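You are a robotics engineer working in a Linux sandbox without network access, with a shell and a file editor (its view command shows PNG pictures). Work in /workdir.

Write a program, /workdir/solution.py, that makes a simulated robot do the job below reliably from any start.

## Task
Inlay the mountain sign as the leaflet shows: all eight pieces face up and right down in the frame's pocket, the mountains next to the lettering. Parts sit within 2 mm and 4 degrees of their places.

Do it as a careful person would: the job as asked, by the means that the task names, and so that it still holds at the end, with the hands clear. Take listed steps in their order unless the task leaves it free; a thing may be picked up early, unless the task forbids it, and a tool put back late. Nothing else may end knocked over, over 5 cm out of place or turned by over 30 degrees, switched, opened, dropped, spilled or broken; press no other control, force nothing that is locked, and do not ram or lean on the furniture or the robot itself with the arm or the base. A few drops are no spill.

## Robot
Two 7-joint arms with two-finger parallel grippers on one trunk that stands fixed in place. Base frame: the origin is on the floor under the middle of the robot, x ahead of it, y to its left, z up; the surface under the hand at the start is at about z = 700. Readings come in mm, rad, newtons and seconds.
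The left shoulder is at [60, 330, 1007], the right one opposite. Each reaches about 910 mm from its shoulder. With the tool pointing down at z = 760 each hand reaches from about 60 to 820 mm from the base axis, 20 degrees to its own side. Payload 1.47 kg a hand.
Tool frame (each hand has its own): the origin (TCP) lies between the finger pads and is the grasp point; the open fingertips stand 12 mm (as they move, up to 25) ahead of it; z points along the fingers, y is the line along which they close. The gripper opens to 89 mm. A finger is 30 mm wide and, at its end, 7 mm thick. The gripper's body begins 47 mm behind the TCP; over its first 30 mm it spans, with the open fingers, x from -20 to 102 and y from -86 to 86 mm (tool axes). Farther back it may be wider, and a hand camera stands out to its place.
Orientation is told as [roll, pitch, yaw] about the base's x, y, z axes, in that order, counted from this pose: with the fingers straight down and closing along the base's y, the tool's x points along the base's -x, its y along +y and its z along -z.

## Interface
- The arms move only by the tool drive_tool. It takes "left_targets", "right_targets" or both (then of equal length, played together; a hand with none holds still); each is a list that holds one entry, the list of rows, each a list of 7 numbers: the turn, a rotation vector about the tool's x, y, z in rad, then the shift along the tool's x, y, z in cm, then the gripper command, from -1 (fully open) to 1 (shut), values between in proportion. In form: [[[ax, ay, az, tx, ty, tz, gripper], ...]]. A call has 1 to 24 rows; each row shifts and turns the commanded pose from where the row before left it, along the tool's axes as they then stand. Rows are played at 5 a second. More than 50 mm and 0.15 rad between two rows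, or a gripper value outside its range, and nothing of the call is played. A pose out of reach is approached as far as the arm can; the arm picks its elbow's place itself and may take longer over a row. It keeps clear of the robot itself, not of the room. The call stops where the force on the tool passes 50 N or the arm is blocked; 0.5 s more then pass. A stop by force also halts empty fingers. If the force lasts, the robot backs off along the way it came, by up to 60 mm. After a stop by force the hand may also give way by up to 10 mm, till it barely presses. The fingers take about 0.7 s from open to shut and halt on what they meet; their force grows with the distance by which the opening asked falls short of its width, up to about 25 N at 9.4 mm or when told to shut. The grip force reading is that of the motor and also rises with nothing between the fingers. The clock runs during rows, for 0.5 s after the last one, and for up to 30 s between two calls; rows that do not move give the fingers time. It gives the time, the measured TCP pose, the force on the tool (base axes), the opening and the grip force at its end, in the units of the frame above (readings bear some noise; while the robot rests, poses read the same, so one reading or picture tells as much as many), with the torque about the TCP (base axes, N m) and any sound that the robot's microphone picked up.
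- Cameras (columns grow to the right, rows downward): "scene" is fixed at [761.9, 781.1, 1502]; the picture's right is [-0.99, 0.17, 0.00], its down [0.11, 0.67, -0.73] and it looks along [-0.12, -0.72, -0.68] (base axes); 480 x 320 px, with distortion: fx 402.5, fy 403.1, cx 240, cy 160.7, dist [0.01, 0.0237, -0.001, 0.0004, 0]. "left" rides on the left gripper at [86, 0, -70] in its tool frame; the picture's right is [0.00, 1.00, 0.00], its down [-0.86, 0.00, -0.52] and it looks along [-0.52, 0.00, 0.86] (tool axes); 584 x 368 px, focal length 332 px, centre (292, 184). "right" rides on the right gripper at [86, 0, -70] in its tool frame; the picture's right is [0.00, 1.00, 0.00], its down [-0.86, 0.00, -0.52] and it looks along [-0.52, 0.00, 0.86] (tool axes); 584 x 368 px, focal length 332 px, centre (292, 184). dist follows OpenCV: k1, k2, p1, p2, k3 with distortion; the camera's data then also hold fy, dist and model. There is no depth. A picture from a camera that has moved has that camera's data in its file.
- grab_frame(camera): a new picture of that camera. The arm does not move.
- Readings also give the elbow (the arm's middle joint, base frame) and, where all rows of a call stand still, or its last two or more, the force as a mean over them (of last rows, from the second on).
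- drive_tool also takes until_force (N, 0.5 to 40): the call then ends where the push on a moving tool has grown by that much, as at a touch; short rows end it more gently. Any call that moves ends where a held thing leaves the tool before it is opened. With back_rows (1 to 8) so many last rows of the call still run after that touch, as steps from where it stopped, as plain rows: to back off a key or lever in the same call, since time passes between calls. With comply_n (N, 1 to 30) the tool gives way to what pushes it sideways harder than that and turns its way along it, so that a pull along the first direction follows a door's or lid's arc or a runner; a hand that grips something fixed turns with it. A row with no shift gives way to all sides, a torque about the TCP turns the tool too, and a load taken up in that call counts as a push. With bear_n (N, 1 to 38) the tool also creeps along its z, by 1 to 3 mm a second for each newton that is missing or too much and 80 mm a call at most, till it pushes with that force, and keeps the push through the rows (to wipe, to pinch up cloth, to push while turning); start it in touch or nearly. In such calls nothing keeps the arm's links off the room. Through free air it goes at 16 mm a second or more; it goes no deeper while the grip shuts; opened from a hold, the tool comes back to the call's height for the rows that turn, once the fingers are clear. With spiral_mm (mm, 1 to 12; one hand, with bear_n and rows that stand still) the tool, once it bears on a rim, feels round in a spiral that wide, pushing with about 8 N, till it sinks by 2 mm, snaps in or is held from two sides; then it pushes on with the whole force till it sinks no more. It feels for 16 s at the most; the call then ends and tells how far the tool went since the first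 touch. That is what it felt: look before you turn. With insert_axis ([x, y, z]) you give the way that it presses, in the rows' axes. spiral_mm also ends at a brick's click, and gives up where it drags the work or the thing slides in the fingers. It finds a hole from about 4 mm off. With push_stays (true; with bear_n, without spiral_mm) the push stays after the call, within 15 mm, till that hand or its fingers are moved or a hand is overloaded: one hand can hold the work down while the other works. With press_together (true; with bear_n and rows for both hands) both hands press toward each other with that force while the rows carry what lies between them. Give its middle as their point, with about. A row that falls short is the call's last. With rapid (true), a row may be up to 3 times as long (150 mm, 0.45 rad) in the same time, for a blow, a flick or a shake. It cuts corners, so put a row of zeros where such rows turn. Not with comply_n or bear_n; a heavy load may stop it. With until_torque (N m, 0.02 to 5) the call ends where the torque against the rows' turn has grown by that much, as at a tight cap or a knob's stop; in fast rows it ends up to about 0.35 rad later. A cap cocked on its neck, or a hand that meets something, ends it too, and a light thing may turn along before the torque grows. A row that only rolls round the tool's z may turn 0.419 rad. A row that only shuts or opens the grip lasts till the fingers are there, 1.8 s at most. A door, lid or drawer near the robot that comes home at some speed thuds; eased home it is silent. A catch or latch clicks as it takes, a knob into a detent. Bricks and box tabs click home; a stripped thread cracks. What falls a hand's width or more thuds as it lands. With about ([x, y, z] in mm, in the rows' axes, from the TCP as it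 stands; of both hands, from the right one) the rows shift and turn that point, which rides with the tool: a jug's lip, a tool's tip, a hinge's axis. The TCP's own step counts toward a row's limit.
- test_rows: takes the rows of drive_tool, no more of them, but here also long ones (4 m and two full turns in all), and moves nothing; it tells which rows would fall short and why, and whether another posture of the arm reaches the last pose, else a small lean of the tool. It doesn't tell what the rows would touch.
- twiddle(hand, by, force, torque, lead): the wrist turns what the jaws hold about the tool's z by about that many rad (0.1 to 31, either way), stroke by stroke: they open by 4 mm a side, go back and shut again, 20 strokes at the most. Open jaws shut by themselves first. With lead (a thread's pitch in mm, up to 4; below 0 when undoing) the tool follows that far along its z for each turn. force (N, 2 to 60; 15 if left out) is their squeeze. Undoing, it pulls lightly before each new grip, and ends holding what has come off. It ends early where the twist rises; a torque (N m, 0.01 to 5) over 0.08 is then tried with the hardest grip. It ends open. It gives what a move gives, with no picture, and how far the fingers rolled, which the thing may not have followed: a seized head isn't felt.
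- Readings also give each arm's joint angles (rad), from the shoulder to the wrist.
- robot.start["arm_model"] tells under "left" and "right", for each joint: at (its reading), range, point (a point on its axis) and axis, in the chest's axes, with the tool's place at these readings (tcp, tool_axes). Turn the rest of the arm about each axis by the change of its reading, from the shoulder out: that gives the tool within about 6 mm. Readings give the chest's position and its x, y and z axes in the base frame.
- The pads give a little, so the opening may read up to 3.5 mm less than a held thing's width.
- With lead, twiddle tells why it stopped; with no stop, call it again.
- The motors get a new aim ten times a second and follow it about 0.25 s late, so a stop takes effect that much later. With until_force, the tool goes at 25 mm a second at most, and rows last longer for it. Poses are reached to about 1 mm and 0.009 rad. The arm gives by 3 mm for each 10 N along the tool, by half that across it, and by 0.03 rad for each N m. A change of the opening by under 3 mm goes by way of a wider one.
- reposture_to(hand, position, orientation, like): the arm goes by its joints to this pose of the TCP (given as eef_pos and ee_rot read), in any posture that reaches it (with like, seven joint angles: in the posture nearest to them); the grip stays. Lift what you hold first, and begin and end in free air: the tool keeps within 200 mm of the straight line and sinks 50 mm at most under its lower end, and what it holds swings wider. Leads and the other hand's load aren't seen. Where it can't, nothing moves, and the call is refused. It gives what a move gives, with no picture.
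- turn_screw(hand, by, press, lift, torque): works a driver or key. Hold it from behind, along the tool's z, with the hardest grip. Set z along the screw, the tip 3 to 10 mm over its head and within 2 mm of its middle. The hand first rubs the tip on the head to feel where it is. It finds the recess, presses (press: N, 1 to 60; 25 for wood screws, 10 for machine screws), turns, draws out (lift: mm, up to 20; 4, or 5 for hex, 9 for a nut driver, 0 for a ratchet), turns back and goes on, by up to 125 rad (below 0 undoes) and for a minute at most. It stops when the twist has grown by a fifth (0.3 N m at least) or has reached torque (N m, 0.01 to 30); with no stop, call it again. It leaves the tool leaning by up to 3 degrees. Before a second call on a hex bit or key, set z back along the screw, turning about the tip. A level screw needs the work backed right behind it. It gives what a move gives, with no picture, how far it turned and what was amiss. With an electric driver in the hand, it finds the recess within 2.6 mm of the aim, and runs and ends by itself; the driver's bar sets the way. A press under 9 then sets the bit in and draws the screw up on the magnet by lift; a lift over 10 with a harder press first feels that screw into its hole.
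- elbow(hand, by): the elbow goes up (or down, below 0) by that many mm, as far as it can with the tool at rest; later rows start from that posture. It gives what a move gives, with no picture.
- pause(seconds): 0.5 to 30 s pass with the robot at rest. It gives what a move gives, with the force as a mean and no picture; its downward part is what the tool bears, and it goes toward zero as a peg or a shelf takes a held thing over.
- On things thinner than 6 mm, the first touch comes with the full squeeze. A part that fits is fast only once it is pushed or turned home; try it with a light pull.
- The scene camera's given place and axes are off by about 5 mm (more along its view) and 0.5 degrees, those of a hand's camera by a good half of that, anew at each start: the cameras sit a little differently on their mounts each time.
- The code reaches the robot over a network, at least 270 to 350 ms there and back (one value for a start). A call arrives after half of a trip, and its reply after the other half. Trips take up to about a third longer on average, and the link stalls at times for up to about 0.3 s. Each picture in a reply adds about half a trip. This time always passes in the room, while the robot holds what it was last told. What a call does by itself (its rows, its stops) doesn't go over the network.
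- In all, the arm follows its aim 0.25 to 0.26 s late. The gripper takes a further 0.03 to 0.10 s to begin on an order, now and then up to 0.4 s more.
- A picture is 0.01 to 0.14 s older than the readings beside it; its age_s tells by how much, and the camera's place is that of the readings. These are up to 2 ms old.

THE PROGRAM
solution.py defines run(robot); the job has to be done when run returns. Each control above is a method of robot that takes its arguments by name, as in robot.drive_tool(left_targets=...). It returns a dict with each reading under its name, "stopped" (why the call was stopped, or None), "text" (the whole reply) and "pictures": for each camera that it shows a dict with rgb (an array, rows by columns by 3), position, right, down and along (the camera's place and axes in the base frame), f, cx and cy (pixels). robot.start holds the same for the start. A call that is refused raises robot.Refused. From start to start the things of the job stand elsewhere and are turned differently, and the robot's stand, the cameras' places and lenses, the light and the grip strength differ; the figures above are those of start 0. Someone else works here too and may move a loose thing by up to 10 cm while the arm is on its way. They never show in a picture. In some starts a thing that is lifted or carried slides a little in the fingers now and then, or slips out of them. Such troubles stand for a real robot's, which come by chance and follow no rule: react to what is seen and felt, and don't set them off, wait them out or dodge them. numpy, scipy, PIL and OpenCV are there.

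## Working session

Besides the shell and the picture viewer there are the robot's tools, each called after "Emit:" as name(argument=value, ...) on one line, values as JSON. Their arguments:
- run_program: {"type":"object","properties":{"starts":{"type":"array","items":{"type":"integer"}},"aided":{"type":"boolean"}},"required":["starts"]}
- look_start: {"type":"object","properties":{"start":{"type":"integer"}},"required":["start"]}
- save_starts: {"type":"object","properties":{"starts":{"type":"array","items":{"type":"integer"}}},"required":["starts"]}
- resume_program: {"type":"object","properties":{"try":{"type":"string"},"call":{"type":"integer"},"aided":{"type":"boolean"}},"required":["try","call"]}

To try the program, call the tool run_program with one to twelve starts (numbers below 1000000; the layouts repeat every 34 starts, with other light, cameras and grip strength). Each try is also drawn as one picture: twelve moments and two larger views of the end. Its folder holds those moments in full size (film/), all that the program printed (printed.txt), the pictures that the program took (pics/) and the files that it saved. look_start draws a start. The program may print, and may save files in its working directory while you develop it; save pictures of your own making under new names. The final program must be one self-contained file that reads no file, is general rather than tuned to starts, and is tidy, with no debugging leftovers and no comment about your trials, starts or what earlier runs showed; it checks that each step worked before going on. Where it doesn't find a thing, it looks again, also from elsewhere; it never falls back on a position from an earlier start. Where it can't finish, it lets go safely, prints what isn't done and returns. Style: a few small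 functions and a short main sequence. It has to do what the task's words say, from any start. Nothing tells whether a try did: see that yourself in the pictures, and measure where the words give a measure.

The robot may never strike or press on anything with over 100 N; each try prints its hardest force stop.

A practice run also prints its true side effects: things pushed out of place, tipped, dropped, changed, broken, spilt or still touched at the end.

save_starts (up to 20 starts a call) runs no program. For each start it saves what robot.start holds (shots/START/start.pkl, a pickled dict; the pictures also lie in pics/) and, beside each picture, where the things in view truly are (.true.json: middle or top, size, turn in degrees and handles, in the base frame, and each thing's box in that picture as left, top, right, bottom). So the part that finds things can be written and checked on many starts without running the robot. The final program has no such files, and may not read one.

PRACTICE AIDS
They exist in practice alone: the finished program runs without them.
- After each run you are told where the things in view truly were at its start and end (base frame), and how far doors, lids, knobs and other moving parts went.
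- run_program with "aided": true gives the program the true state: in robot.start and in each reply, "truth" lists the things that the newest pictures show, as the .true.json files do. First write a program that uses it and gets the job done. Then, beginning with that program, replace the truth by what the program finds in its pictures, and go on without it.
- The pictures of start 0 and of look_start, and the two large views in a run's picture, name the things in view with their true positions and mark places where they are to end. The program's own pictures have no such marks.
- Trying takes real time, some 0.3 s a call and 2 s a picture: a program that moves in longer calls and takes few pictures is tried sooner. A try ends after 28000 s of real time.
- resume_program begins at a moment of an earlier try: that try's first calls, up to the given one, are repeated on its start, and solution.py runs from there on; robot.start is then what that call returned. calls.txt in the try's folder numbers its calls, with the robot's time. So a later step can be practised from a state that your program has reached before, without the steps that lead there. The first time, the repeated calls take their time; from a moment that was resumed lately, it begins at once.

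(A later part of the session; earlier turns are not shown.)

Emit:
run_program(starts=[5,8,9,10,11,12,13,14])

```text
start 5: the program ran to its end; ended at 647 s after 346 calls; force stops 0; side effects: none; picture: runs/018_start5/film.png
truly, at the start (base frame, mm): maple sign frame middle [614.0, -8.0, 710.0], turned -145.0 degrees; brown mountain piece middle [565.0, -171.0, 712.0], turned -133.0 degrees; blue sky piece middle [398.0, 27.0, 709.0], turned 66.0 degrees; red mountain piece middle [595.0, 207.0, 712.0], turned -131.0 degrees; blue sky piece middle [651.0, 271.0, 709.0], turned -90.0 degrees; brown mountain piece middle [466.0, 56.0, 712.0], turned -134.0 degrees; blue sky piece middle [709.0, 137.0, 709.0], turned -121.0 degrees; red mountain piece middle [835.0, 31.0, 712.0], turned -134.0 degrees; blue sky piece middle [509.0, 139.0, 709.0], turned -148.0 degrees
truly, at the end (base frame, mm): maple sign frame middle [616.0, -4.0, 710.0], turned -145.0 degrees; brown mountain piece middle [662.0, 36.0, 725.0], turned -145.0 degrees; blue sky piece middle [680.0, 10.0, 722.0], turned -145.0 degrees; red mountain piece middle [629.0, 13.0, 725.0], turned -145.0 degrees; blue sky piece middle [651.0, -19.0, 722.0], turned -145.0 degrees; brown mountain piece middle [595.0, -7.0, 725.0], turned -145.0 degrees; blue sky piece middle [619.0, -42.0, 722.0], turned -145.0 degrees; red mountain piece middle [562.0, -30.0, 725.0], turned -145.0 degrees; blue sky piece middle [582.0, -58.0, 722.0], turned -145.0 degrees
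truly, parts that move: sanding disc turns from 0 (shut) to 360 (open) degrees: 0 at the start, 0 to 0 on the way, 0 at the end
entered <0.2 -1.9 -1.8 yaw 0.2 tilt -0.1,0.1> -0.30 [-0.10 0.70 1.20] False
[308 574s] rested <0.2 -1.9 -1.8 yaw 0.2 tilt -0.1,0.1> -0.30 [0.90 0.70 1.60] False
[312 582s] touched -0.14 [0.20 0.60 0.10] stopped in row 12 (left hand): the force on the tool changed by as muc
[314 590s]   at left <308.8 345.6 1044.9 az 170.0 z -0.00,0.01> stretch 333 roll 0.23/0.21
[314 590s] PLAN blue sky piece 4 right 0.40 39.70 57.70 <-2.1 9.5 36.6 az 90.0 z 0.00,0.00> None
[316 595s]   at right <520.4 126.6 796.7 az -57.7 z -0.00,-0.00> stretch 574 roll -1.35/-1.20
[317 595s]   track blue sky piece 4 [0.87] <0.6 -0.3 0.0 yaw -0.2 tilt 0.0,0.0>
[323 606s] gripped 39.50 39.70 <-0.2 -1.1 -0.1 yaw -0.2 tilt -0.0,-0.1> [0.20 0.60 0.40]
[325 609s]   watch blue sky piece 4 0.76 <2.0 1.5 0.1 yaw 0.0 tilt -0.0,0.3>
[326 613s]   at right <589.9 -80.9 784.9 az -54.6 z -0.01,0.00> stretch 511 roll -1.76/-1.58
[327 613s]   watch blue sky piece 4 0.84 <0.2 0.4 0.1 yaw 0.0 tilt -0.0,0.5>
[327 613s]   track frame [0.94] <-0.0 0.6 -0.0 yaw -0.2 tilt -0.0,-0.0>
[331 619s]   watch blue sky piece 4 0.65 <0.1 -0.0 0.1 yaw 0.0 tilt 0.0,0.4>
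[331 619s]   slid? 0.55 21.90 <-0.2 3.6 -1.5 yaw -0.0 tilt 0.0,-5.2>
[331 619s]   track frame [0.96] <-0.1 0.1 0.0 yaw -0.0 tilt -0.0,-0.0>
[335 625s] aimed <-1.1 -0.8 1.2 yaw 0.1 tilt 0.4,-0.0> 2.45 [-2.10 -5.00 0.50] False
[336 627s] entered <-1.1 -1.3 -1.2 yaw 0.2 tilt 0.3,-0.1> 0.04 [-2.40 -3.60 0.90] False
[337 628s] rested <-1.1 -1.3 -1.2 yaw 0.2 tilt 0.3,-0.1> 0.04 [-2.30 -4.60 1.30] False
[341 636s] touched -0.34 [0.80 0.20 0.70] stopped in row 12 (right hand): the force on the tool changed by as mu
[345 641s] frame [0.78 0.00] <617.3 -5.1 699.6 yaw -144.7 tilt -0.0,-0.0>
[345 641s] inspect brown mountain piece 1 0.56 0.90 <-0.7 -0.3 -0.0 yaw -0.2 tilt -0.0,0.0>
[345 641s] inspect red mountain piece 2 0.81 0.90 <-0.6 -0.1 -0.0 yaw -0.2 tilt 0.0,-0.0>
[345 641s] inspect brown mountain piece 3 0.66 0.89 <-0.7 -0.6 -0.0 yaw 0.4 tilt 0.0,0.0>
[345 641s] inspect red mountain piece 4 0.65 0.90 <-1.3 -0.1 0.0 yaw 0.9 tilt 0.0,-0.0>
[345 641s] inspect blue sky piece 1 0.67 0.76 <-0.7 -0.3 0.0 yaw 0.0 tilt 0.0,-0.0>
[345 641s] inspect blue sky piece 2 0.70 0.79 <-0.3 0.0 -0.0 yaw 0.0 tilt 0.0,-0.0>
[345 641s] inspect blue sky piece 3 0.50 0.86 <-1.5 0.5 -0.0 yaw -3.6 tilt 0.0,-0.0>
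[345 641s] inspect blue sky piece 4 0.90 0.80 <-1.0 -0.5 0.0 yaw 0.2 tilt 0.0,-0.0>
[346 647s]   at right <310.6 -347.5 1041.5 az -109.9 z 0.00,0.00> stretch 331 roll -1.29/-1.30

start 8: the program ran to its end; ended at 607 s after 327 calls; force stops 0; side effects: none; picture: runs/018_start8/film.png
truly, at the start (base frame, mm): maple sign frame middle [636.0, 285.0, 710.0], turned -90.0 degrees; brown mountain piece middle [665.0, 128.0, 712.0], turned -65.0 degrees; blue sky piece middle [500.0, 155.0, 709.0], turned -90.0 degrees; red mountain piece middle [477.0, 447.0, 712.0], turned -92.0 degrees; blue sky piece middle [454.0, 511.0, 709.0], turned -90.0 degrees; brown mountain piece middle [480.0, 231.0, 712.0], turned -100.0 degrees; blue sky piece middle [641.0, 442.0, 709.0], turned -71.0 degrees; red mountain piece middle [756.0, 453.0, 712.0], turned -86.0 degrees; blue sky piece middle [486.0, 339.0, 709.0], turned -107.0 degrees; cast cap lifter middle [573.0, 581.0, 711.0], turned -76.0 degrees; cast cap lifter middle [593.0, 690.0, 711.0], turned -88.0 degrees
truly, at the end (base frame, mm): maple sign frame middle [628.0, 282.0, 710.0], turned -90.0 degrees; brown mountain piece middle [622.0, 341.0, 725.0], turned -91.0 degrees; blue sky piece middle [654.0, 341.0, 722.0], turned -91.0 degrees; red mountain piece middle [622.0, 302.0, 725.0], turned -91.0 degrees; blue sky piece middle [661.0, 301.0, 722.0], turned -91.0 degrees; brown mountain piece middle [617.0, 262.0, 725.0], turned -90.0 degrees; blue sky piece middle [660.0, 261.0, 722.0], turned -91.0 degrees; red mountain piece middle [617.0, 222.0, 725.0], turned -90.0 degrees; blue sky piece middle [652.0, 222.0, 722.0], turned -90.0 degrees
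0.6> 0.13 [1.80 0.40 4.20] False
[293 546s] rested <-0.4 -1.5 -1.5 yaw -0.3 tilt -0.1,0.4> 0.06 [0.30 0.80 5.00] False
[297 555s] touched -0.20 [-0.10 0.10 -0.40] stopped in row 11 (left hand): the force on the tool changed by as muc
[298 557s] PLAN blue sky piece 4 left 0.32 39.70 57.70 <-2.1 9.5 36.6 az -90.0 z 0.00,0.00> None
[300 560s]   at left <500.1 334.0 795.4 az 163.9 z 0.00,-0.00> stretch 365 roll 0.30/0.31
[301 560s]   track blue sky piece 4 [0.82] <0.2 -0.1 0.0 yaw -0.3 tilt -0.0,-0.0>
[307 571s] gripped 39.50 39.70 <1.2 -0.5 1.2 yaw 0.5 tilt 0.1,-0.1> [-1.20 0.70 -0.10]
[309 574s]   watch blue sky piece 4 0.49 <-1.5 0.4 -0.0 yaw -0.0 tilt 0.0,-0.3>
[309 574s]   slid? 0.81 3.25 <-1.2 -0.8 -0.6 yaw -0.0 tilt -0.2,-2.4>
[310 578s]   at left <676.0 217.2 780.1 az 179.8 z 0.00,-0.00> stretch 550 roll -0.18/-0.15
[311 578s]   watch blue sky piece 4 0.59 <-0.2 0.3 -0.0 yaw -0.0 tilt 0.0,-0.3>
[311 578s]   slid? 0.79 3.84 <0.1 -0.8 -0.0 yaw -0.1 tilt 0.1,-2.0>
[311 578s]   track frame [0.45 0.86] <1.1 -2.5 0.0 yaw -0.5 tilt -0.0,-0.0>
[314 582s]   watch blue sky piece 4 0.73 <-0.1 -0.1 0.0 yaw -0.0 tilt 0.0,-0.3>
[314 582s]   slid? 0.73 5.04 <-0.3 0.8 2.2 yaw -0.2 tilt 0.0,-1.5>
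[314 582s]   track frame [0.92] <-0.4 0.1 -0.0 yaw -0.1 tilt 0.0,-0.0>
[316 586s] aimed <0.0 -0.4 1.5 yaw 0.3 tilt -0.1,-0.3> 2.23 [1.70 -0.70 -0.50] False
[317 588s] entered <-0.6 -0.3 -0.7 yaw 0.3 tilt 0.0,-0.4> 0.03 [1.10 0.30 2.80] False
[318 590s] rested <-0.8 -0.3 -0.7 yaw 0.3 tilt -0.1,-0.3> 0.03 [0.20 0.30 2.20] False
[322 597s] touched -0.11 [-0.40 0.00 0.70] stopped in row 12 (left hand): the force on the tool changed by as muc
[326 602s] frame [0.73 0.00] <626.8 280.7 699.5 yaw -90.4 tilt 0.0,0.0>
[326 602s] inspect brown mountain piece 1 0.79 0.93 <0.4 0.8 0.0 yaw 0.3 tilt -0.0,-0.0>
[326 602s] inspect red mountain piece 2 0.91 0.91 <-0.0 0.6 0.0 yaw -0.3 tilt -0.0,-0.0>
[326 602s] inspect brown mountain piece 3 0.93 0.91 <-0.6 0.2 0.0 yaw -0.0 tilt 0.0,-0.0>
[326 602s] inspect red mountain piece 4 0.72 0.89 <-1.1 0.0 0.0 yaw 0.5 tilt 0.0,-0.0>
[326 602s] inspect blue sky piece 1 0.67 0.90 <0.4 0.9 0.0 yaw -0.6 tilt -0.0,-0.0>
[326 602s] inspect blue sky piece 2 0.57 0.98 <-0.2 0.8 0.0 yaw -1.2 tilt 0.0,-0.0>
[326 602s] inspect blue sky piece 3 0.68 1.00 <1.0 0.4 0.0 yaw 0.5 tilt 0.0,-0.0>
[326 602s] inspect blue sky piece 4 0.74 0.99 <0.1 0.9 -0.0 yaw 0.0 tilt -0.0,-0.0>
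[327 607s]   at left <308.3 344.9 1040.9 az -170.0 z -0.00,0.00> stretch 330 roll -0.12/-0.19

start 9: the program ran to its end; ended at 614 s after 335 calls; force stops 0; side effects: none; picture: runs/018_start9/film.png
truly, at the start (base frame, mm): maple sign frame middle [627.0, -25.0, 710.0], turned -145.0 degrees; brown mountain piece middle [458.0, -79.0, 712.0], turned -127.0 degrees; blue sky piece middle [387.0, 14.0, 709.0], turned -143.0 degrees; red mountain piece middle [617.0, 215.0, 712.0], turned -133.0 degrees; blue sky piece middle [679.0, 284.0, 709.0], turned -119.0 degrees; brown mountain piece middle [468.0, 81.0, 712.0], turned -125.0 degrees; blue sky piece middle [702.0, 166.0, 709.0], turned -148.0 degrees; red mountain piece middle [789.0, 73.0, 712.0], turned -104.0 degrees; blue sky piece middle [563.0, 161.0, 709.0], turned -134.0 degrees
truly, at the end (base frame, mm): maple sign frame middle [624.0, -22.0, 710.0], turned -146.0 degrees; brown mountain piece middle [671.0, 17.0, 725.0], turned -146.0 degrees; blue sky piece middle [689.0, -10.0, 722.0], turned -146.0 degrees; red mountain piece middle [638.0, -5.0, 725.0], turned -146.0 degrees; blue sky piece middle [660.0, -38.0, 722.0], turned -146.0 degrees; brown mountain piece middle [603.0, -24.0, 725.0], turned -146.0 degrees; blue sky piece middle [627.0, -60.0, 722.0], turned -146.0 degrees; red mountain piece middle [570.0, -47.0, 725.0], turned -146.0 degrees; blue sky piece middle [589.0, -76.0, 722.0], turned -146.0 degrees
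0.7 -0.3 yaw -0.2 tilt -0.1,2.6>
[302 559s]   track frame [0.90] <1.3 -0.9 0.0 yaw -0.3 tilt -0.0,-0.0>
[306 565s]   watch blue sky piece 4 0.72 <0.1 -0.0 0.0 yaw -0.1 tilt 0.0,0.5>
[306 565s]   slid? 0.41 38.40 <-0.2 5.9 -2.4 yaw 0.0 tilt -0.0,-9.4>
[306 565s]   track frame [0.96] <-0.2 0.2 0.0 yaw -0.1 tilt -0.0,-0.0>
[308 568s] aimed <-0.2 -0.8 2.3 yaw 0.2 tilt -0.2,0.0> 3.19 [1.20 -0.10 0.00] False
[309 571s] entered <-0.1 -1.5 0.1 yaw 0.2 tilt -0.2,0.0> 0.99 [-0.70 0.30 3.90] False
[311 573s]   watch blue sky piece 4 0.82 <0.1 0.1 -0.0 yaw -0.1 tilt 0.0,0.3>
[311 573s]   track frame [0.93] <0.2 -0.2 -0.0 yaw 0.1 tilt -0.0,-0.0>
[314 577s]   watch blue sky piece 4 0.89 <0.1 -0.1 -0.0 yaw -0.0 tilt 0.0,0.5>
[314 577s]   track frame [0.96] <-0.1 0.2 0.0 yaw -0.0 tilt -0.0,-0.0>
[317 582s] aimed <-1.5 -1.4 1.8 yaw -0.0 tilt 0.1,0.3> 2.44 [-1.80 -4.20 -0.70] False
[318 584s] entered <-1.3 -1.5 0.1 yaw 0.1 tilt -0.0,0.3> 0.74 [-2.70 -3.40 3.30] False
[320 586s]   watch blue sky piece 4 0.86 <-0.0 -0.1 0.0 yaw -0.0 tilt 0.0,0.0>
[320 586s]   track frame [0.96] <-0.3 -0.1 -0.0 yaw 0.1 tilt -0.0,-0.0>
[323 590s]   watch blue sky piece 4 0.92 <0.1 0.2 -0.1 yaw -0.0 tilt 0.0,0.0>
[323 590s]   track frame [0.96] <0.1 0.1 0.0 yaw -0.0 tilt -0.0,-0.0>
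[324 593s] aimed <-0.7 -2.1 2.1 yaw 0.0 tilt 0.2,-0.0> 2.64 [-0.20 -0.40 -0.20] False
[325 595s] entered <-0.8 -2.3 -0.5 yaw -0.1 tilt -0.0,0.1> 0.07 [-1.00 -0.50 3.30] False
[326 596s] rested <-0.7 -2.4 -0.4 yaw 0.0 tilt 0.1,-0.0> 0.14 [-1.50 -1.40 3.50] False
[330 604s] touched 0.07 [0.30 -0.20 0.30] stopped in row 12 (right hand): the force on the tool changed by as mu
[334 608s] frame [0.77] <624.1 -23.4 699.3 yaw -146.0 tilt -0.0,-0.0>
[334 608s] inspect brown mountain piece 1 0.58 0.90 <-0.8 0.3 -0.0 yaw 0.8 tilt -0.0,-0.0>
[334 608s] inspect red mountain piece 2 0.84 0.90 <-0.6 -0.1 -0.0 yaw 0.1 tilt 0.0,0.0>
[334 608s] inspect brown mountain piece 3 0.68 0.90 <-0.9 -0.4 0.0 yaw 0.2 tilt -0.0,0.0>
[334 608s] inspect red mountain piece 4 0.78 0.90 <-1.1 -0.4 0.0 yaw 0.5 tilt 0.0,0.0>
[334 608s] inspect blue sky piece 1 0.62 0.77 <-0.7 0.5 -0.0 yaw 0.1 tilt -0.0,-0.0>
[334 608s] inspect blue sky piece 2 0.75 0.83 <-0.0 3.0 -0.0 yaw -0.2 tilt 0.0,-0.0>
[334 608s] inspect blue sky piece 3 0.64 0.86 <-0.7 2.7 -0.0 yaw -1.0 tilt 0.0,-0.0>
[334 608s] inspect blue sky piece 4 0.69 0.83 <-0.7 0.2 -0.0 yaw 0.2 tilt 0.0,-0.0>
[335 614s]   at right <311.9 -345.7 1042.8 az -109.9 z -0.01,-0.00> stretch 334 roll -1.28/-1.31

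start 10: the program ran to its end; ended at 1018 s after 536 calls; force stops 0; side effects: none; picture: runs/018_start10/film.png
truly, at the start (base frame, mm): maple sign frame middle [662.0, 328.0, 710.0], turned -96.0 degrees; brown mountain piece middle [676.0, 178.0, 712.0], turned -88.0 degrees; blue sky piece middle [492.0, 213.0, 709.0], turned 71.0 degrees; red mountain piece middle [461.0, 495.0, 712.0], turned -92.0 degrees; blue sky piece middle [552.0, 484.0, 709.0], turned -72.0 degrees; brown mountain piece middle [508.0, 314.0, 712.0], turned -83.0 degrees; blue sky piece middle [642.0, 495.0, 709.0], turned -107.0 degrees; red mountain piece middle [763.0, 486.0, 712.0], turned -75.0 degrees; blue sky piece middle [485.0, 387.0, 709.0], turned -76.0 degrees; cast cap lifter middle [573.0, 631.0, 711.0], turned -76.0 degrees
truly, at the end (base frame, mm): maple sign frame middle [649.0, 339.0, 710.0], turned -97.0 degrees; brown mountain piece middle [649.0, 399.0, 725.0], turned -96.0 degrees; blue sky piece middle [681.0, 396.0, 722.0], turned -97.0 degrees; red mountain piece middle [645.0, 360.0, 725.0], turned -96.0 degrees; blue sky piece middle [683.0, 355.0, 722.0], turned -97.0 degrees; brown mountain piece middle [636.0, 321.0, 725.0], turned -96.0 degrees; blue sky piece middle [679.0, 316.0, 722.0], turned -97.0 degrees; red mountain piece middle [632.0, 281.0, 725.0], turned -96.0 degrees; blue sky piece middle [666.0, 277.0, 722.0], turned -96.0 degrees; wax tin lid middle [175.0, -695.0, 863.0], turned -80.0 degrees; wax tin middle [175.0, -695.0, 848.0], turned -80.0 degrees
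 tilt -0.1,-0.1> [-0.20 0.70 0.60]
[502 952s]   watch blue sky piece 4 0.09 <0.6 1.0 -0.0 yaw 0.0 tilt -0.0,0.1>
[502 952s]   slid? 0.87 4.62 <0.7 2.6 -0.3 yaw 0.2 tilt 0.0,0.3>
[503 957s]   at left <587.2 190.3 765.1 az 173.9 z 0.00,-0.01> stretch 469 roll -0.14/-0.24
[505 963s] laid <0.6 1.1 -0.2 yaw -0.1 tilt -0.1,-0.1>
[507 967s] PLAN blue sky piece 4 left 1.09 39.70 57.70 <-2.1 7.6 38.5 az -90.0 z -0.00,0.14> None
[510 970s]   track blue sky piece 4 [0.83] <0.2 -1.2 0.0 yaw -0.4 tilt 0.0,-0.0>
[513 978s] gripped 39.40 39.70 <0.0 0.1 -0.3 yaw -0.2 tilt -0.2,-0.1> [0.40 -0.80 0.40]
[515 980s]   watch blue sky piece 4 0.72 <0.4 2.3 -0.0 yaw 0.0 tilt -0.0,-0.1>
[515 980s]   slid? 0.77 0.45 <0.4 2.4 0.1 yaw 0.2 tilt 0.0,0.1>
[516 983s]   at left <683.9 268.3 784.2 az 174.4 z 0.15,-0.02> stretch 514 roll 0.00/-0.08
[517 983s]   watch blue sky piece 4 0.49 <0.0 0.2 0.0 yaw -0.0 tilt 0.0,-0.2>
[517 983s]   slid? 0.79 3.99 <-0.0 -0.3 0.2 yaw -0.2 tilt 0.0,-2.4>
[517 983s]   track frame [0.89] <-0.4 -0.1 -0.0 yaw 0.1 tilt 0.0,-0.0>
[521 989s]   watch blue sky piece 4 0.62 <-0.0 0.2 0.0 yaw 0.0 tilt -0.0,-0.4>
[521 989s]   slid? 0.87 3.82 <-0.2 0.4 1.3 yaw -0.2 tilt 0.1,-1.6>
[521 989s]   track frame [1.00] <0.1 0.3 -0.0 yaw -0.2 tilt -0.0,-0.0>
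[525 995s] aimed <-0.7 -1.1 1.8 yaw 0.3 tilt -0.2,0.1> 4.00 [2.30 -2.30 0.30] False
[526 997s] entered <-1.0 -0.9 -2.5 yaw 0.3 tilt -0.3,0.1> -0.30 [2.10 -3.70 2.20] False
[527 998s] rested <-1.0 -0.9 -2.5 yaw 0.3 tilt -0.3,0.1> -0.30 [2.90 -1.80 2.70] False
[531 1007s] touched -0.37 [-0.40 -0.20 0.00] stopped in row 13 (left hand): the force on the tool changed by as muc
[535 1012s] frame [0.71 0.00] <646.5 338.9 699.7 yaw -96.6 tilt 0.0,-0.0>
[535 1012s] inspect brown mountain piece 1 0.68 0.85 <-2.7 0.2 0.0 yaw 0.3 tilt 0.0,-0.0>
[535 1012s] inspect red mountain piece 2 0.96 0.92 <-0.8 0.4 0.0 yaw 0.4 tilt -0.0,-0.0>
[535 1012s] inspect brown mountain piece 3 0.93 0.91 <-1.3 0.3 0.0 yaw 0.7 tilt 0.0,-0.0>
[535 1012s] inspect red mountain piece 4 0.64 0.90 <-1.8 0.2 0.0 yaw 0.6 tilt 0.0,-0.0>
[535 1012s] inspect blue sky piece 1 0.47 0.89 <-0.7 -0.3 -0.0 yaw 0.0 tilt -0.0,-0.0>
[535 1012s] inspect blue sky piece 2 0.45 0.96 <-0.3 -1.8 0.0 yaw 1.1 tilt 0.0,0.0>
[535 1012s] inspect blue sky piece 3 0.59 1.00 <0.1 0.5 0.0 yaw 0.8 tilt -0.0,-0.0>
[535 1012s] inspect blue sky piece 4 0.62 0.99 <-0.6 0.2 0.0 yaw 0.7 tilt -0.0,-0.0>
[536 1018s]   at left <309.7 347.3 1040.2 az -179.9 z -0.00,-0.00> stretch 330 roll 0.07/0.10

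start 11: the program ran to its end; ended at 772 s after 401 calls; force stops 0; side effects: none; picture: runs/018_start11/film.png
truly, at the start (base frame, mm): maple sign frame middle [676.0, -134.0, 710.0], turned -132.0 degrees; brown mountain piece middle [536.0, -224.0, 712.0], turned -137.0 degrees; blue sky piece middle [471.0, -125.0, 709.0], turned -119.0 degrees; red mountain piece middle [654.0, 84.0, 712.0], turned -139.0 degrees; blue sky piece middle [703.0, 174.0, 709.0], turned -118.0 degrees; brown mountain piece middle [526.0, -8.0, 712.0], turned -121.0 degrees; blue sky piece middle [740.0, 11.0, 709.0], turned -118.0 degrees; red mountain piece middle [814.0, -66.0, 712.0], turned -136.0 degrees; blue sky piece middle [611.0, 5.0, 709.0], turned -127.0 degrees
truly, at the end (base frame, mm): maple sign frame middle [676.0, -134.0, 710.0], turned -132.0 degrees; brown mountain piece middle [712.0, -85.0, 725.0], turned -132.0 degrees; blue sky piece middle [736.0, -106.0, 722.0], turned -132.0 degrees; red mountain piece middle [685.0, -114.0, 725.0], turned -132.0 degrees; blue sky piece middle [714.0, -140.0, 722.0], turned -132.0 degrees; brown mountain piece middle [655.0, -142.0, 725.0], turned -132.0 degrees; blue sky piece middle [687.0, -171.0, 722.0], turned -132.0 degrees; red mountain piece middle [629.0, -172.0, 725.0], turned -132.0 degrees; blue sky piece middle [655.0, -195.0, 722.0], turned -132.0 degrees
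-0.2 -1.1 2.6 yaw -0.2 tilt 0.0,0.2> 4.80 [0.90 -0.40 -0.50] False
[366 706s] entered <-0.2 -1.1 -2.4 yaw -0.2 tilt -0.1,0.3> -0.18 [-0.90 -1.40 3.30] False
[367 707s] rested <-0.1 -1.1 -2.4 yaw -0.2 tilt -0.2,0.3> -0.18 [0.20 0.20 3.10] False
[371 715s] touched -0.37 [-0.40 -0.80 0.60] stopped in row 13 (right hand): the force on the tool changed by as mu
[372 717s] PLAN blue sky piece 4 right 0.77 39.70 57.70 <-2.1 8.6 37.6 az -90.0 z -0.00,0.07> None
[375 724s]   at right <621.5 -3.3 797.1 az 142.5 z 0.06,-0.04> stretch 567 roll 1.25/1.16
[376 724s]   track blue sky piece 4 [1.00] <-0.9 0.9 0.0 yaw 0.1 tilt 0.0,-0.0>
[380 733s] gripped 39.80 39.70 <-0.5 0.1 -0.3 yaw -0.7 tilt 0.1,0.2> [0.10 -0.30 0.90]
[382 736s]   watch blue sky piece 4 0.86 <-0.9 -0.8 0.0 yaw 0.0 tilt 0.0,-0.5>
[383 740s]   at right <663.5 -217.1 784.0 az 138.6 z 0.06,-0.05> stretch 527 roll 0.98/0.86
[384 740s]   watch blue sky piece 4 0.54 <-0.4 0.3 0.0 yaw -0.0 tilt -0.0,-0.5>
[384 740s]   slid? 0.86 4.12 <0.1 -1.1 -0.3 yaw 0.0 tilt 0.0,-2.5>
[384 740s]   track frame [0.69 0.69] <-1.1 -0.4 -0.0 yaw 0.0 tilt -0.0,-0.0>
[388 745s]   watch blue sky piece 4 0.86 <0.0 0.0 0.0 yaw -0.0 tilt 0.0,0.2>
[388 745s]   track frame [0.77 0.77] <0.1 -0.1 0.0 yaw -0.1 tilt 0.0,-0.0>
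[389 748s] aimed <-0.6 -0.9 2.4 yaw -0.2 tilt 0.2,-0.1> 4.82 [-0.50 -0.10 0.70] False
[390 751s] entered <-1.3 -1.2 -2.6 yaw -0.2 tilt -0.1,-0.3> -0.25 [-1.40 1.60 2.60] False
[391 752s] rested <-1.4 -1.2 -2.6 yaw -0.2 tilt -0.1,-0.3> -0.25 [-1.90 1.00 2.00] False
[395 760s] touched -0.07 [-0.10 0.30 0.80] stopped in row 13 (right hand): the force on the tool changed by as mu
[399 765s] frame [0.72 0.00] <676.0 -134.7 699.6 yaw -131.8 tilt 0.0,0.0>
[399 765s] inspect brown mountain piece 1 0.75 0.93 <-0.2 0.3 0.0 yaw 1.2 tilt -0.0,-0.0>
[399 765s] inspect red mountain piece 2 0.94 0.92 <-0.6 0.1 0.0 yaw 0.2 tilt 0.0,-0.0>
[399 765s] inspect brown mountain piece 3 0.90 0.91 <-0.1 0.1 -0.0 yaw -0.2 tilt 0.0,-0.0>
[399 765s] inspect red mountain piece 4 0.61 0.88 <0.1 0.4 0.0 yaw 0.0 tilt -0.0,-0.0>
[399 765s] inspect blue sky piece 1 0.62 0.93 <-0.5 0.7 0.0 yaw 0.2 tilt -0.0,-0.0>
[399 765s] inspect blue sky piece 2 0.52 0.97 <-1.0 -0.3 0.0 yaw -1.2 tilt -0.0,-0.0>
[399 765s] inspect blue sky piece 3 0.43 0.97 <-0.6 -1.9 0.0 yaw -2.1 tilt -0.0,0.0>
[399 765s] inspect blue sky piece 4 0.61 0.99 <0.1 0.9 0.0 yaw -0.2 tilt 0.0,-0.0>
[400 770s]   at right <310.7 -346.3 1038.7 az 120.0 z 0.00,0.00> stretch 329 roll 0.98/1.19

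start 12: the program ran to its end; ended at 763 s after 387 calls; force stops 0; side effects: none; picture: runs/018_start12/film.png
truly, at the start (base frame, mm): maple sign frame middle [630.0, -165.0, 710.0], turned -129.0 degrees; brown mountain piece middle [475.0, -225.0, 712.0], turned -147.0 degrees; blue sky piece middle [412.0, -136.0, 709.0], turned -154.0 degrees; red mountain piece middle [649.0, 62.0, 712.0], turned -132.0 degrees; blue sky piece middle [711.0, 170.0, 709.0], turned -122.0 degrees; brown mountain piece middle [492.0, -56.0, 712.0], turned -143.0 degrees; blue sky piece middle [735.0, -21.0, 709.0], turned -62.0 degrees; red mountain piece middle [820.0, -119.0, 712.0], turned -104.0 degrees; blue sky piece middle [561.0, -10.0, 709.0], turned -177.0 degrees; cast cap lifter middle [780.0, 112.0, 711.0], turned -121.0 degrees
truly, at the end (base frame, mm): maple sign frame middle [626.0, -163.0, 710.0], turned -129.0 degrees; brown mountain piece middle [659.0, -112.0, 725.0], turned -129.0 degrees; red mountain piece middle [634.0, -143.0, 725.0], turned -129.0 degrees; blue sky piece middle [664.0, -167.0, 722.0], turned -129.0 degrees; brown mountain piece middle [605.0, -172.0, 725.0], turned -129.0 degrees; blue sky piece middle [639.0, -199.0, 722.0], turned -129.0 degrees; red mountain piece middle [580.0, -203.0, 725.0], turned -129.0 degrees; blue sky piece middle [608.0, -225.0, 722.0], turned -129.0 degrees
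truly, parts that move: sanding disc turns from 0 (shut) to 360 (open) degrees: 0 at the start, 0 to 0 on the way, 0 at the end
s]   track frame [0.92] <-0.1 -0.0 -0.0 yaw 0.1 tilt 0.0,-0.0>
[350 694s] aimed <0.7 -1.9 2.0 yaw -0.1 tilt -0.6,0.3> 4.00 [3.40 -0.70 0.10] False
[351 697s] entered <0.6 -1.5 -2.4 yaw -0.1 tilt -0.7,0.3> -0.40 [0.50 -2.00 5.70] False
[352 698s] rested <0.6 -1.6 -2.3 yaw -0.2 tilt -0.6,0.3> -0.30 [3.40 -1.30 2.40] False
[356 706s] touched -0.14 [-0.50 0.00 1.70] stopped in row 12 (right hand): the force on the tool changed by as mu
[357 708s] PLAN blue sky piece 4 right 0.18 39.70 57.70 <-2.1 9.5 36.6 az 90.0 z 0.00,0.00> None
[359 714s]   at right <562.5 -26.5 795.6 az -87.1 z 0.00,-0.01> stretch 513 roll -1.07/-0.90
[360 714s]   track blue sky piece 4 [0.85] <0.1 0.1 0.0 yaw -0.0 tilt 0.0,0.0>
[365 724s] gripped 39.70 39.70 <-0.3 0.5 0.5 yaw 0.2 tilt -0.2,-0.0> [0.60 0.60 0.30]
[367 727s]   watch blue sky piece 4 0.85 <-0.2 -0.7 -0.0 yaw 0.0 tilt 0.0,0.2>
[368 731s]   at right <623.7 -242.9 782.0 az -38.9 z -0.01,-0.00> stretch 497 roll -2.31/-2.07
[370 732s]   watch blue sky piece 4 0.79 <-0.0 -0.3 0.1 yaw 0.0 tilt 0.0,0.6>
[370 732s]   track frame [0.97] <1.4 -2.2 -0.0 yaw -0.5 tilt -0.0,0.0>
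[373 737s]   watch blue sky piece 4 0.89 <0.0 -0.0 0.0 yaw 0.0 tilt 0.0,0.2>
[373 737s]   track frame [1.00] <0.0 -0.3 -0.0 yaw 0.1 tilt 0.0,0.0>
[376 742s] aimed <0.0 -0.6 2.1 yaw -0.1 tilt 0.2,0.0> 3.09 [-0.30 0.90 -0.30] False
[377 744s] entered <-0.2 -0.5 -1.0 yaw -0.1 tilt -0.1,0.3> 0.05 [1.00 0.60 2.80] False
[378 745s] rested <-0.2 -0.5 -1.0 yaw -0.1 tilt -0.1,0.3> 0.05 [0.10 0.30 3.10] False
[382 753s] touched -0.04 [-0.20 -0.30 0.80] stopped in row 13 (right hand): the force on the tool changed by as mu
[386 758s] frame [0.76 0.00] <624.6 -163.4 699.4 yaw -129.0 tilt 0.0,-0.0>
[386 758s] inspect brown mountain piece 1 0.79 0.90 <-0.2 -0.6 0.0 yaw -0.3 tilt -0.0,0.0>
[386 758s] inspect red mountain piece 2 0.58 0.92 <-0.5 -0.7 0.0 yaw -0.0 tilt -0.0,0.0>
[386 758s] inspect brown mountain piece 3 0.63 0.89 <-0.1 -0.7 0.0 yaw -0.1 tilt -0.0,0.0>
[386 758s] inspect red mountain piece 4 0.83 0.91 <0.0 -0.6 0.0 yaw -0.2 tilt 0.0,0.0>
[386 758s] inspect blue sky piece 1 0.68 0.80 <-0.5 -0.1 0.0 yaw -0.3 tilt -0.0,-0.0>
[386 758s] inspect blue sky piece 2 0.64 0.85 <0.3 0.2 -0.0 yaw 3.5 tilt -0.0,-0.0>
[386 758s] inspect blue sky piece 3 0.67 0.85 <-0.6 -0.1 0.0 yaw -0.9 tilt 0.0,-0.0>
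[386 758s] inspect blue sky piece 4 0.62 0.83 <-0.4 0.2 -0.0 yaw -0.4 tilt 0.0,-0.0>
[387 763s]   at right <311.7 -347.4 1037.4 az -59.8 z -0.00,0.00> stretch 329 roll -2.17/-2.27

start 13: the program ran to its end; ended at 832 s after 415 calls; force stops 0; side effects: none; picture: runs/018_start13/film.png
truly, at the start (base frame, mm): maple sign frame middle [666.0, -126.0, 710.0], turned -140.0 degrees; brown mountain piece middle [519.0, -204.0, 712.0], turned -154.0 degrees; blue sky piece middle [429.0, -137.0, 709.0], turned -88.0 degrees; red mountain piece middle [633.0, 114.0, 712.0], turned -142.0 degrees; blue sky piece middle [702.0, 202.0, 709.0], turned -120.0 degrees; brown mountain piece middle [473.0, -36.0, 712.0], turned -116.0 degrees; blue sky piece middle [705.0, 55.0, 709.0], turned -145.0 degrees; red mountain piece middle [810.0, -15.0, 712.0], turned -118.0 degrees; blue sky piece middle [526.0, 24.0, 709.0], turned -138.0 degrees; cast cap lifter middle [816.0, 147.0, 711.0], turned -121.0 degrees
truly, at the end (base frame, mm): maple sign frame middle [668.0, -122.0, 710.0], turned -140.0 degrees; brown mountain piece middle [710.0, -78.0, 725.0], turned -140.0 degrees; blue sky piece middle [731.0, -102.0, 722.0], turned -140.0 degrees; red mountain piece middle [680.0, -104.0, 725.0], turned -140.0 degrees; blue sky piece middle [705.0, -133.0, 722.0], turned -140.0 degrees; brown mountain piece middle [647.0, -126.0, 725.0], turned -140.0 degrees; blue sky piece middle [674.0, -158.0, 722.0], turned -140.0 degrees; red mountain piece middle [616.0, -152.0, 725.0], turned -140.0 degrees; blue sky piece middle [639.0, -179.0, 722.0], turned -140.0 degrees
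1.9 yaw 0.0 tilt 0.0,-0.1> 3.28 [-0.40 -0.70 -1.20] False
[379 766s] entered <-0.3 -1.0 -1.6 yaw -0.0 tilt -0.1,0.0> -0.19 [-1.00 -1.20 2.80] False
[380 767s] rested <-0.3 -1.1 -1.6 yaw -0.0 tilt -0.1,0.0> -0.19 [-1.50 -0.60 3.40] False
[384 774s] touched -0.32 [-0.40 -0.40 -0.50] stopped in row 11 (right hand): the force on the tool changed by as mu
[385 777s] PLAN blue sky piece 4 right 0.00 39.70 57.70 <-2.1 9.5 36.6 az 90.0 z 0.00,0.00> None
[387 780s]   at right <537.6 10.1 798.3 az -47.1 z -0.00,0.00> stretch 511 roll -1.70/-1.49
[389 782s]   track blue sky piece 4 [0.97] <-0.9 1.1 0.0 yaw -0.3 tilt -0.0,0.0>
[393 791s] gripped 39.60 39.70 <0.5 -0.1 -0.2 yaw 0.3 tilt 0.1,0.3> [0.00 0.00 0.50]
[395 794s]   watch blue sky piece 4 0.50 <-0.1 -0.2 0.0 yaw -0.0 tilt -0.0,0.1>
[395 794s]   slid? 0.87 6.14 <0.7 0.8 -1.8 yaw -0.1 tilt 0.1,4.5>
[396 798s]   at right <650.2 -200.2 782.9 az -50.0 z -0.06,0.05> stretch 540 roll -2.12/-2.02
[397 798s]   watch blue sky piece 4 0.92 <-0.1 -0.1 0.1 yaw 0.0 tilt -0.0,-0.1>
[397 798s]   track frame [0.93] <-0.2 0.4 0.0 yaw 0.0 tilt -0.0,-0.0>
[403 806s]   watch blue sky piece 4 0.97 <0.0 -0.1 0.1 yaw -0.0 tilt -0.0,0.2>
[403 806s]   track frame [1.00] <-0.0 -0.1 -0.0 yaw -0.0 tilt 0.0,0.0>
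[404 809s] aimed <-0.5 -0.3 1.8 yaw 0.1 tilt 0.0,0.4> 3.91 [-0.10 -2.60 0.30] False
[405 811s] entered <-0.4 -0.3 -2.2 yaw -0.1 tilt -0.1,0.3> -0.12 [-0.10 -0.80 0.70] True
[406 812s] rested <-0.4 -0.3 -2.2 yaw -0.1 tilt -0.1,0.3> -0.12 [-0.70 0.10 -0.10] False
[410 820s] touched -0.42 [-0.90 0.00 1.50] stopped in row 12 (right hand): the force on the tool changed by as mu
[414 826s] frame [0.74 0.00 0.00] <669.1 -122.4 699.7 yaw -139.9 tilt 0.0,-0.0>
[414 826s] inspect brown mountain piece 1 0.60 0.90 <-0.1 -0.1 0.0 yaw -0.2 tilt -0.0,0.0>
[414 826s] inspect red mountain piece 2 0.75 0.90 <-0.5 -0.4 -0.0 yaw 0.2 tilt 0.0,-0.0>
[414 826s] inspect brown mountain piece 3 0.80 0.89 <-0.8 -0.6 0.0 yaw 0.3 tilt 0.0,0.0>
[414 826s] inspect red mountain piece 4 0.62 0.89 <-0.8 -0.3 -0.0 yaw -0.0 tilt 0.0,-0.0>
[414 826s] inspect blue sky piece 1 0.60 0.78 <-0.5 -0.1 -0.0 yaw 0.0 tilt -0.0,-0.0>
[414 826s] inspect blue sky piece 2 0.57 0.85 <0.5 0.4 -0.0 yaw 3.5 tilt -0.0,-0.0>
[414 826s] inspect blue sky piece 3 0.67 0.82 <-0.6 -0.8 0.0 yaw -0.8 tilt 0.0,-0.0>
[414 826s] inspect blue sky piece 4 0.61 0.83 <-1.0 -0.0 -0.0 yaw -0.2 tilt -0.0,-0.0>
[415 832s]   at right <308.1 -348.2 1037.9 az -80.0 z 0.01,-0.00> stretch 326 roll -1.82/-1.80

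start 14: the program ran to its end; ended at 721 s after 365 calls; force stops 0; side effects: none; picture: runs/018_start14/film.png
truly, at the start (base frame, mm): maple sign frame middle [594.0, -129.0, 710.0], turned -137.0 degrees; brown mountain piece middle [467.0, -228.0, 712.0], turned -34.0 degrees; blue sky piece middle [381.0, -117.0, 709.0], turned -71.0 degrees; red mountain piece middle [593.0, 100.0, 712.0], turned -140.0 degrees; blue sky piece middle [622.0, 158.0, 709.0], turned -130.0 degrees; brown mountain piece middle [449.0, -39.0, 712.0], turned -136.0 degrees; blue sky piece middle [675.0, 68.0, 709.0], turned -60.0 degrees; red mountain piece middle [731.0, -19.0, 712.0], turned -144.0 degrees; blue sky piece middle [502.0, 0.0, 709.0], turned -131.0 degrees; cast cap lifter middle [745.0, 147.0, 711.0], turned -121.0 degrees
truly, at the end (base frame, mm): maple sign frame middle [594.0, -126.0, 710.0], turned -138.0 degrees; brown mountain piece middle [635.0, -81.0, 725.0], turned -138.0 degrees; blue sky piece middle [656.0, -104.0, 722.0], turned -138.0 degrees; red mountain piece middle [605.0, -107.0, 725.0], turned -138.0 degrees; blue sky piece middle [631.0, -136.0, 722.0], turned -138.0 degrees; brown mountain piece middle [573.0, -131.0, 725.0], turned -138.0 degrees; blue sky piece middle [602.0, -162.0, 722.0], turned -138.0 degrees; red mountain piece middle [543.0, -158.0, 725.0], turned -138.0 degrees; blue sky piece middle [567.0, -183.0, 722.0], turned -138.0 degrees
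40] False
[330 654s] entered <0.1 -0.9 -1.9 yaw -0.2 tilt 0.1,0.4> 0.06 [1.70 -3.20 0.00] True
[331 655s] rested <0.1 -1.1 -1.8 yaw -0.2 tilt 0.2,0.4> 0.16 [1.30 -3.20 -0.70] False
[335 663s] touched -0.15 [-1.10 -0.10 1.60] stopped in row 13 (right hand): the force on the tool changed by as mu
[336 665s] PLAN blue sky piece 4 right 0.00 39.70 57.70 <-2.1 9.5 36.6 az 90.0 z 0.00,0.00> None
[339 674s]   at right <515.1 -10.4 796.3 az -41.4 z -0.00,0.01> stretch 481 roll -1.81/-1.58
[341 675s]   track blue sky piece 4 [0.97] <0.8 0.5 0.0 yaw -0.1 tilt 0.0,0.0>
[345 684s] gripped 39.50 39.70 <0.5 0.0 0.2 yaw -0.0 tilt 0.1,0.3> [0.00 -0.60 0.70]
[347 686s]   watch blue sky piece 4 0.73 <-0.3 0.6 -0.0 yaw 0.0 tilt 0.0,-0.2>
[347 686s]   slid? 0.80 2.48 <-0.1 1.3 -1.1 yaw 0.4 tilt 0.1,1.5>
[348 690s]   at right <576.1 -203.0 782.4 az -47.8 z 0.00,-0.01> stretch 456 roll -2.06/-1.97
[349 690s]   watch blue sky piece 4 0.95 <-0.0 -0.0 0.0 yaw -0.0 tilt -0.0,-0.0>
[349 690s]   track frame [0.91] <0.2 -0.8 0.0 yaw -0.2 tilt -0.0,-0.0>
[352 695s]   watch blue sky piece 4 0.67 <0.0 -0.3 0.1 yaw 0.0 tilt -0.0,0.6>
[352 695s]   slid? 0.52 26.83 <0.8 7.8 -4.9 yaw -0.2 tilt 0.1,-4.0>
[352 695s]   track frame [1.00] <-0.2 0.3 0.0 yaw -0.0 tilt -0.0,-0.0>
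[354 699s] aimed <-0.7 0.0 2.4 yaw 0.2 tilt 0.2,0.3> 4.14 [0.40 -0.50 -1.10] False
[355 701s] entered <-1.2 0.0 -1.7 yaw -0.2 tilt -0.0,0.2> 0.07 [-1.70 -0.40 2.20] False
[356 702s] rested <-1.2 0.0 -1.7 yaw -0.2 tilt -0.0,0.2> 0.07 [0.40 -0.60 2.20] False
[360 710s] touched -0.35 [0.40 0.00 0.30] stopped in row 12 (right hand): the force on the tool changed by as mu
[364 715s] frame [0.76 0.00] <593.7 -125.3 699.5 yaw -138.0 tilt 0.0,-0.0>
[364 715s] inspect brown mountain piece 1 0.82 0.90 <-0.0 -0.4 0.0 yaw -0.7 tilt -0.0,0.0>
[364 715s] inspect red mountain piece 2 0.79 0.90 <-0.4 -0.4 -0.0 yaw -0.1 tilt -0.0,-0.0>
[364 715s] inspect brown mountain piece 3 0.77 0.89 <-0.8 -0.5 0.0 yaw 0.1 tilt -0.0,0.0>
[364 715s] inspect red mountain piece 4 0.62 0.89 <-0.6 -0.2 -0.0 yaw -0.6 tilt 0.0,-0.0>
[364 715s] inspect blue sky piece 1 0.59 0.76 <-0.5 -1.0 0.0 yaw -0.1 tilt -0.0,-0.0>
[364 715s] inspect blue sky piece 2 0.64 0.85 <0.3 0.2 -0.0 yaw 4.0 tilt -0.0,-0.0>
[364 715s] inspect blue sky piece 3 0.71 0.82 <-0.5 -0.6 0.0 yaw -1.4 tilt 0.0,-0.0>
[364 715s] inspect blue sky piece 4 0.55 0.78 <-0.4 -0.2 -0.0 yaw -1.6 tilt 0.0,-0.0>
[365 720s]   at right <312.6 -347.3 1039.2 az -79.6 z 0.00,0.00> stretch 330 roll -1.82/-1.79
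```

```bash
cd /workdir && ls runs | tail -12 && mkdir -p dev/src_018 && cp src/*.py dev/src_018/ && for s in 5 8 9 10 11 12 13 14; do echo "=== $s"; grep -n -i -E "Looking again|not seen|TIGHT|nudge|Not done|isn't|aside" runs/018_start$s/printed.txt | head -20; done
```

```text
016_start5
016_start6
016_start7
017_start5
018_start10
018_start11
018_start12
018_start13
018_start14
018_start5
018_start8
018_start9
=== 5
22:Looking again: the brown mountain piece 1 has not been seen yet.
=== 8
69:Looking again: the red mountain piece 4 has not been seen yet.
108:Looking again: the blue sky piece 1 is not where it was.
=== 9
124:Looking again: the blue sky piece 3 slipped out of the fingers.
=== 10
26:Looking again: the fingers missed the brown mountain piece 1.
53:Looking again: the red mountain piece 2 has not been seen yet.
105:Looking again: the red mountain piece 2 does not go into its slot.
125:Looking again: the red mountain piece 2 slipped out of the fingers.
215:Looking again: the frame is not where it was.
281:Looking again: the blue sky piece 4 slipped out of the fingers.
=== 11
50:Looking again: the fingers missed the red mountain piece 2.
=== 12
31:Looking again: the brown mountain piece 1 slipped out of the fingers.
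=== 13
52:Looking again: the fingers missed the red mountain piece 2.
155:Looking again: the blue sky piece 2 slipped out of the fingers.
=== 14
63:Looking again: the brown mountain piece 3 slipped out of the fingers.
137:Looking again: the blue sky piece 2 has not been seen yet.
```

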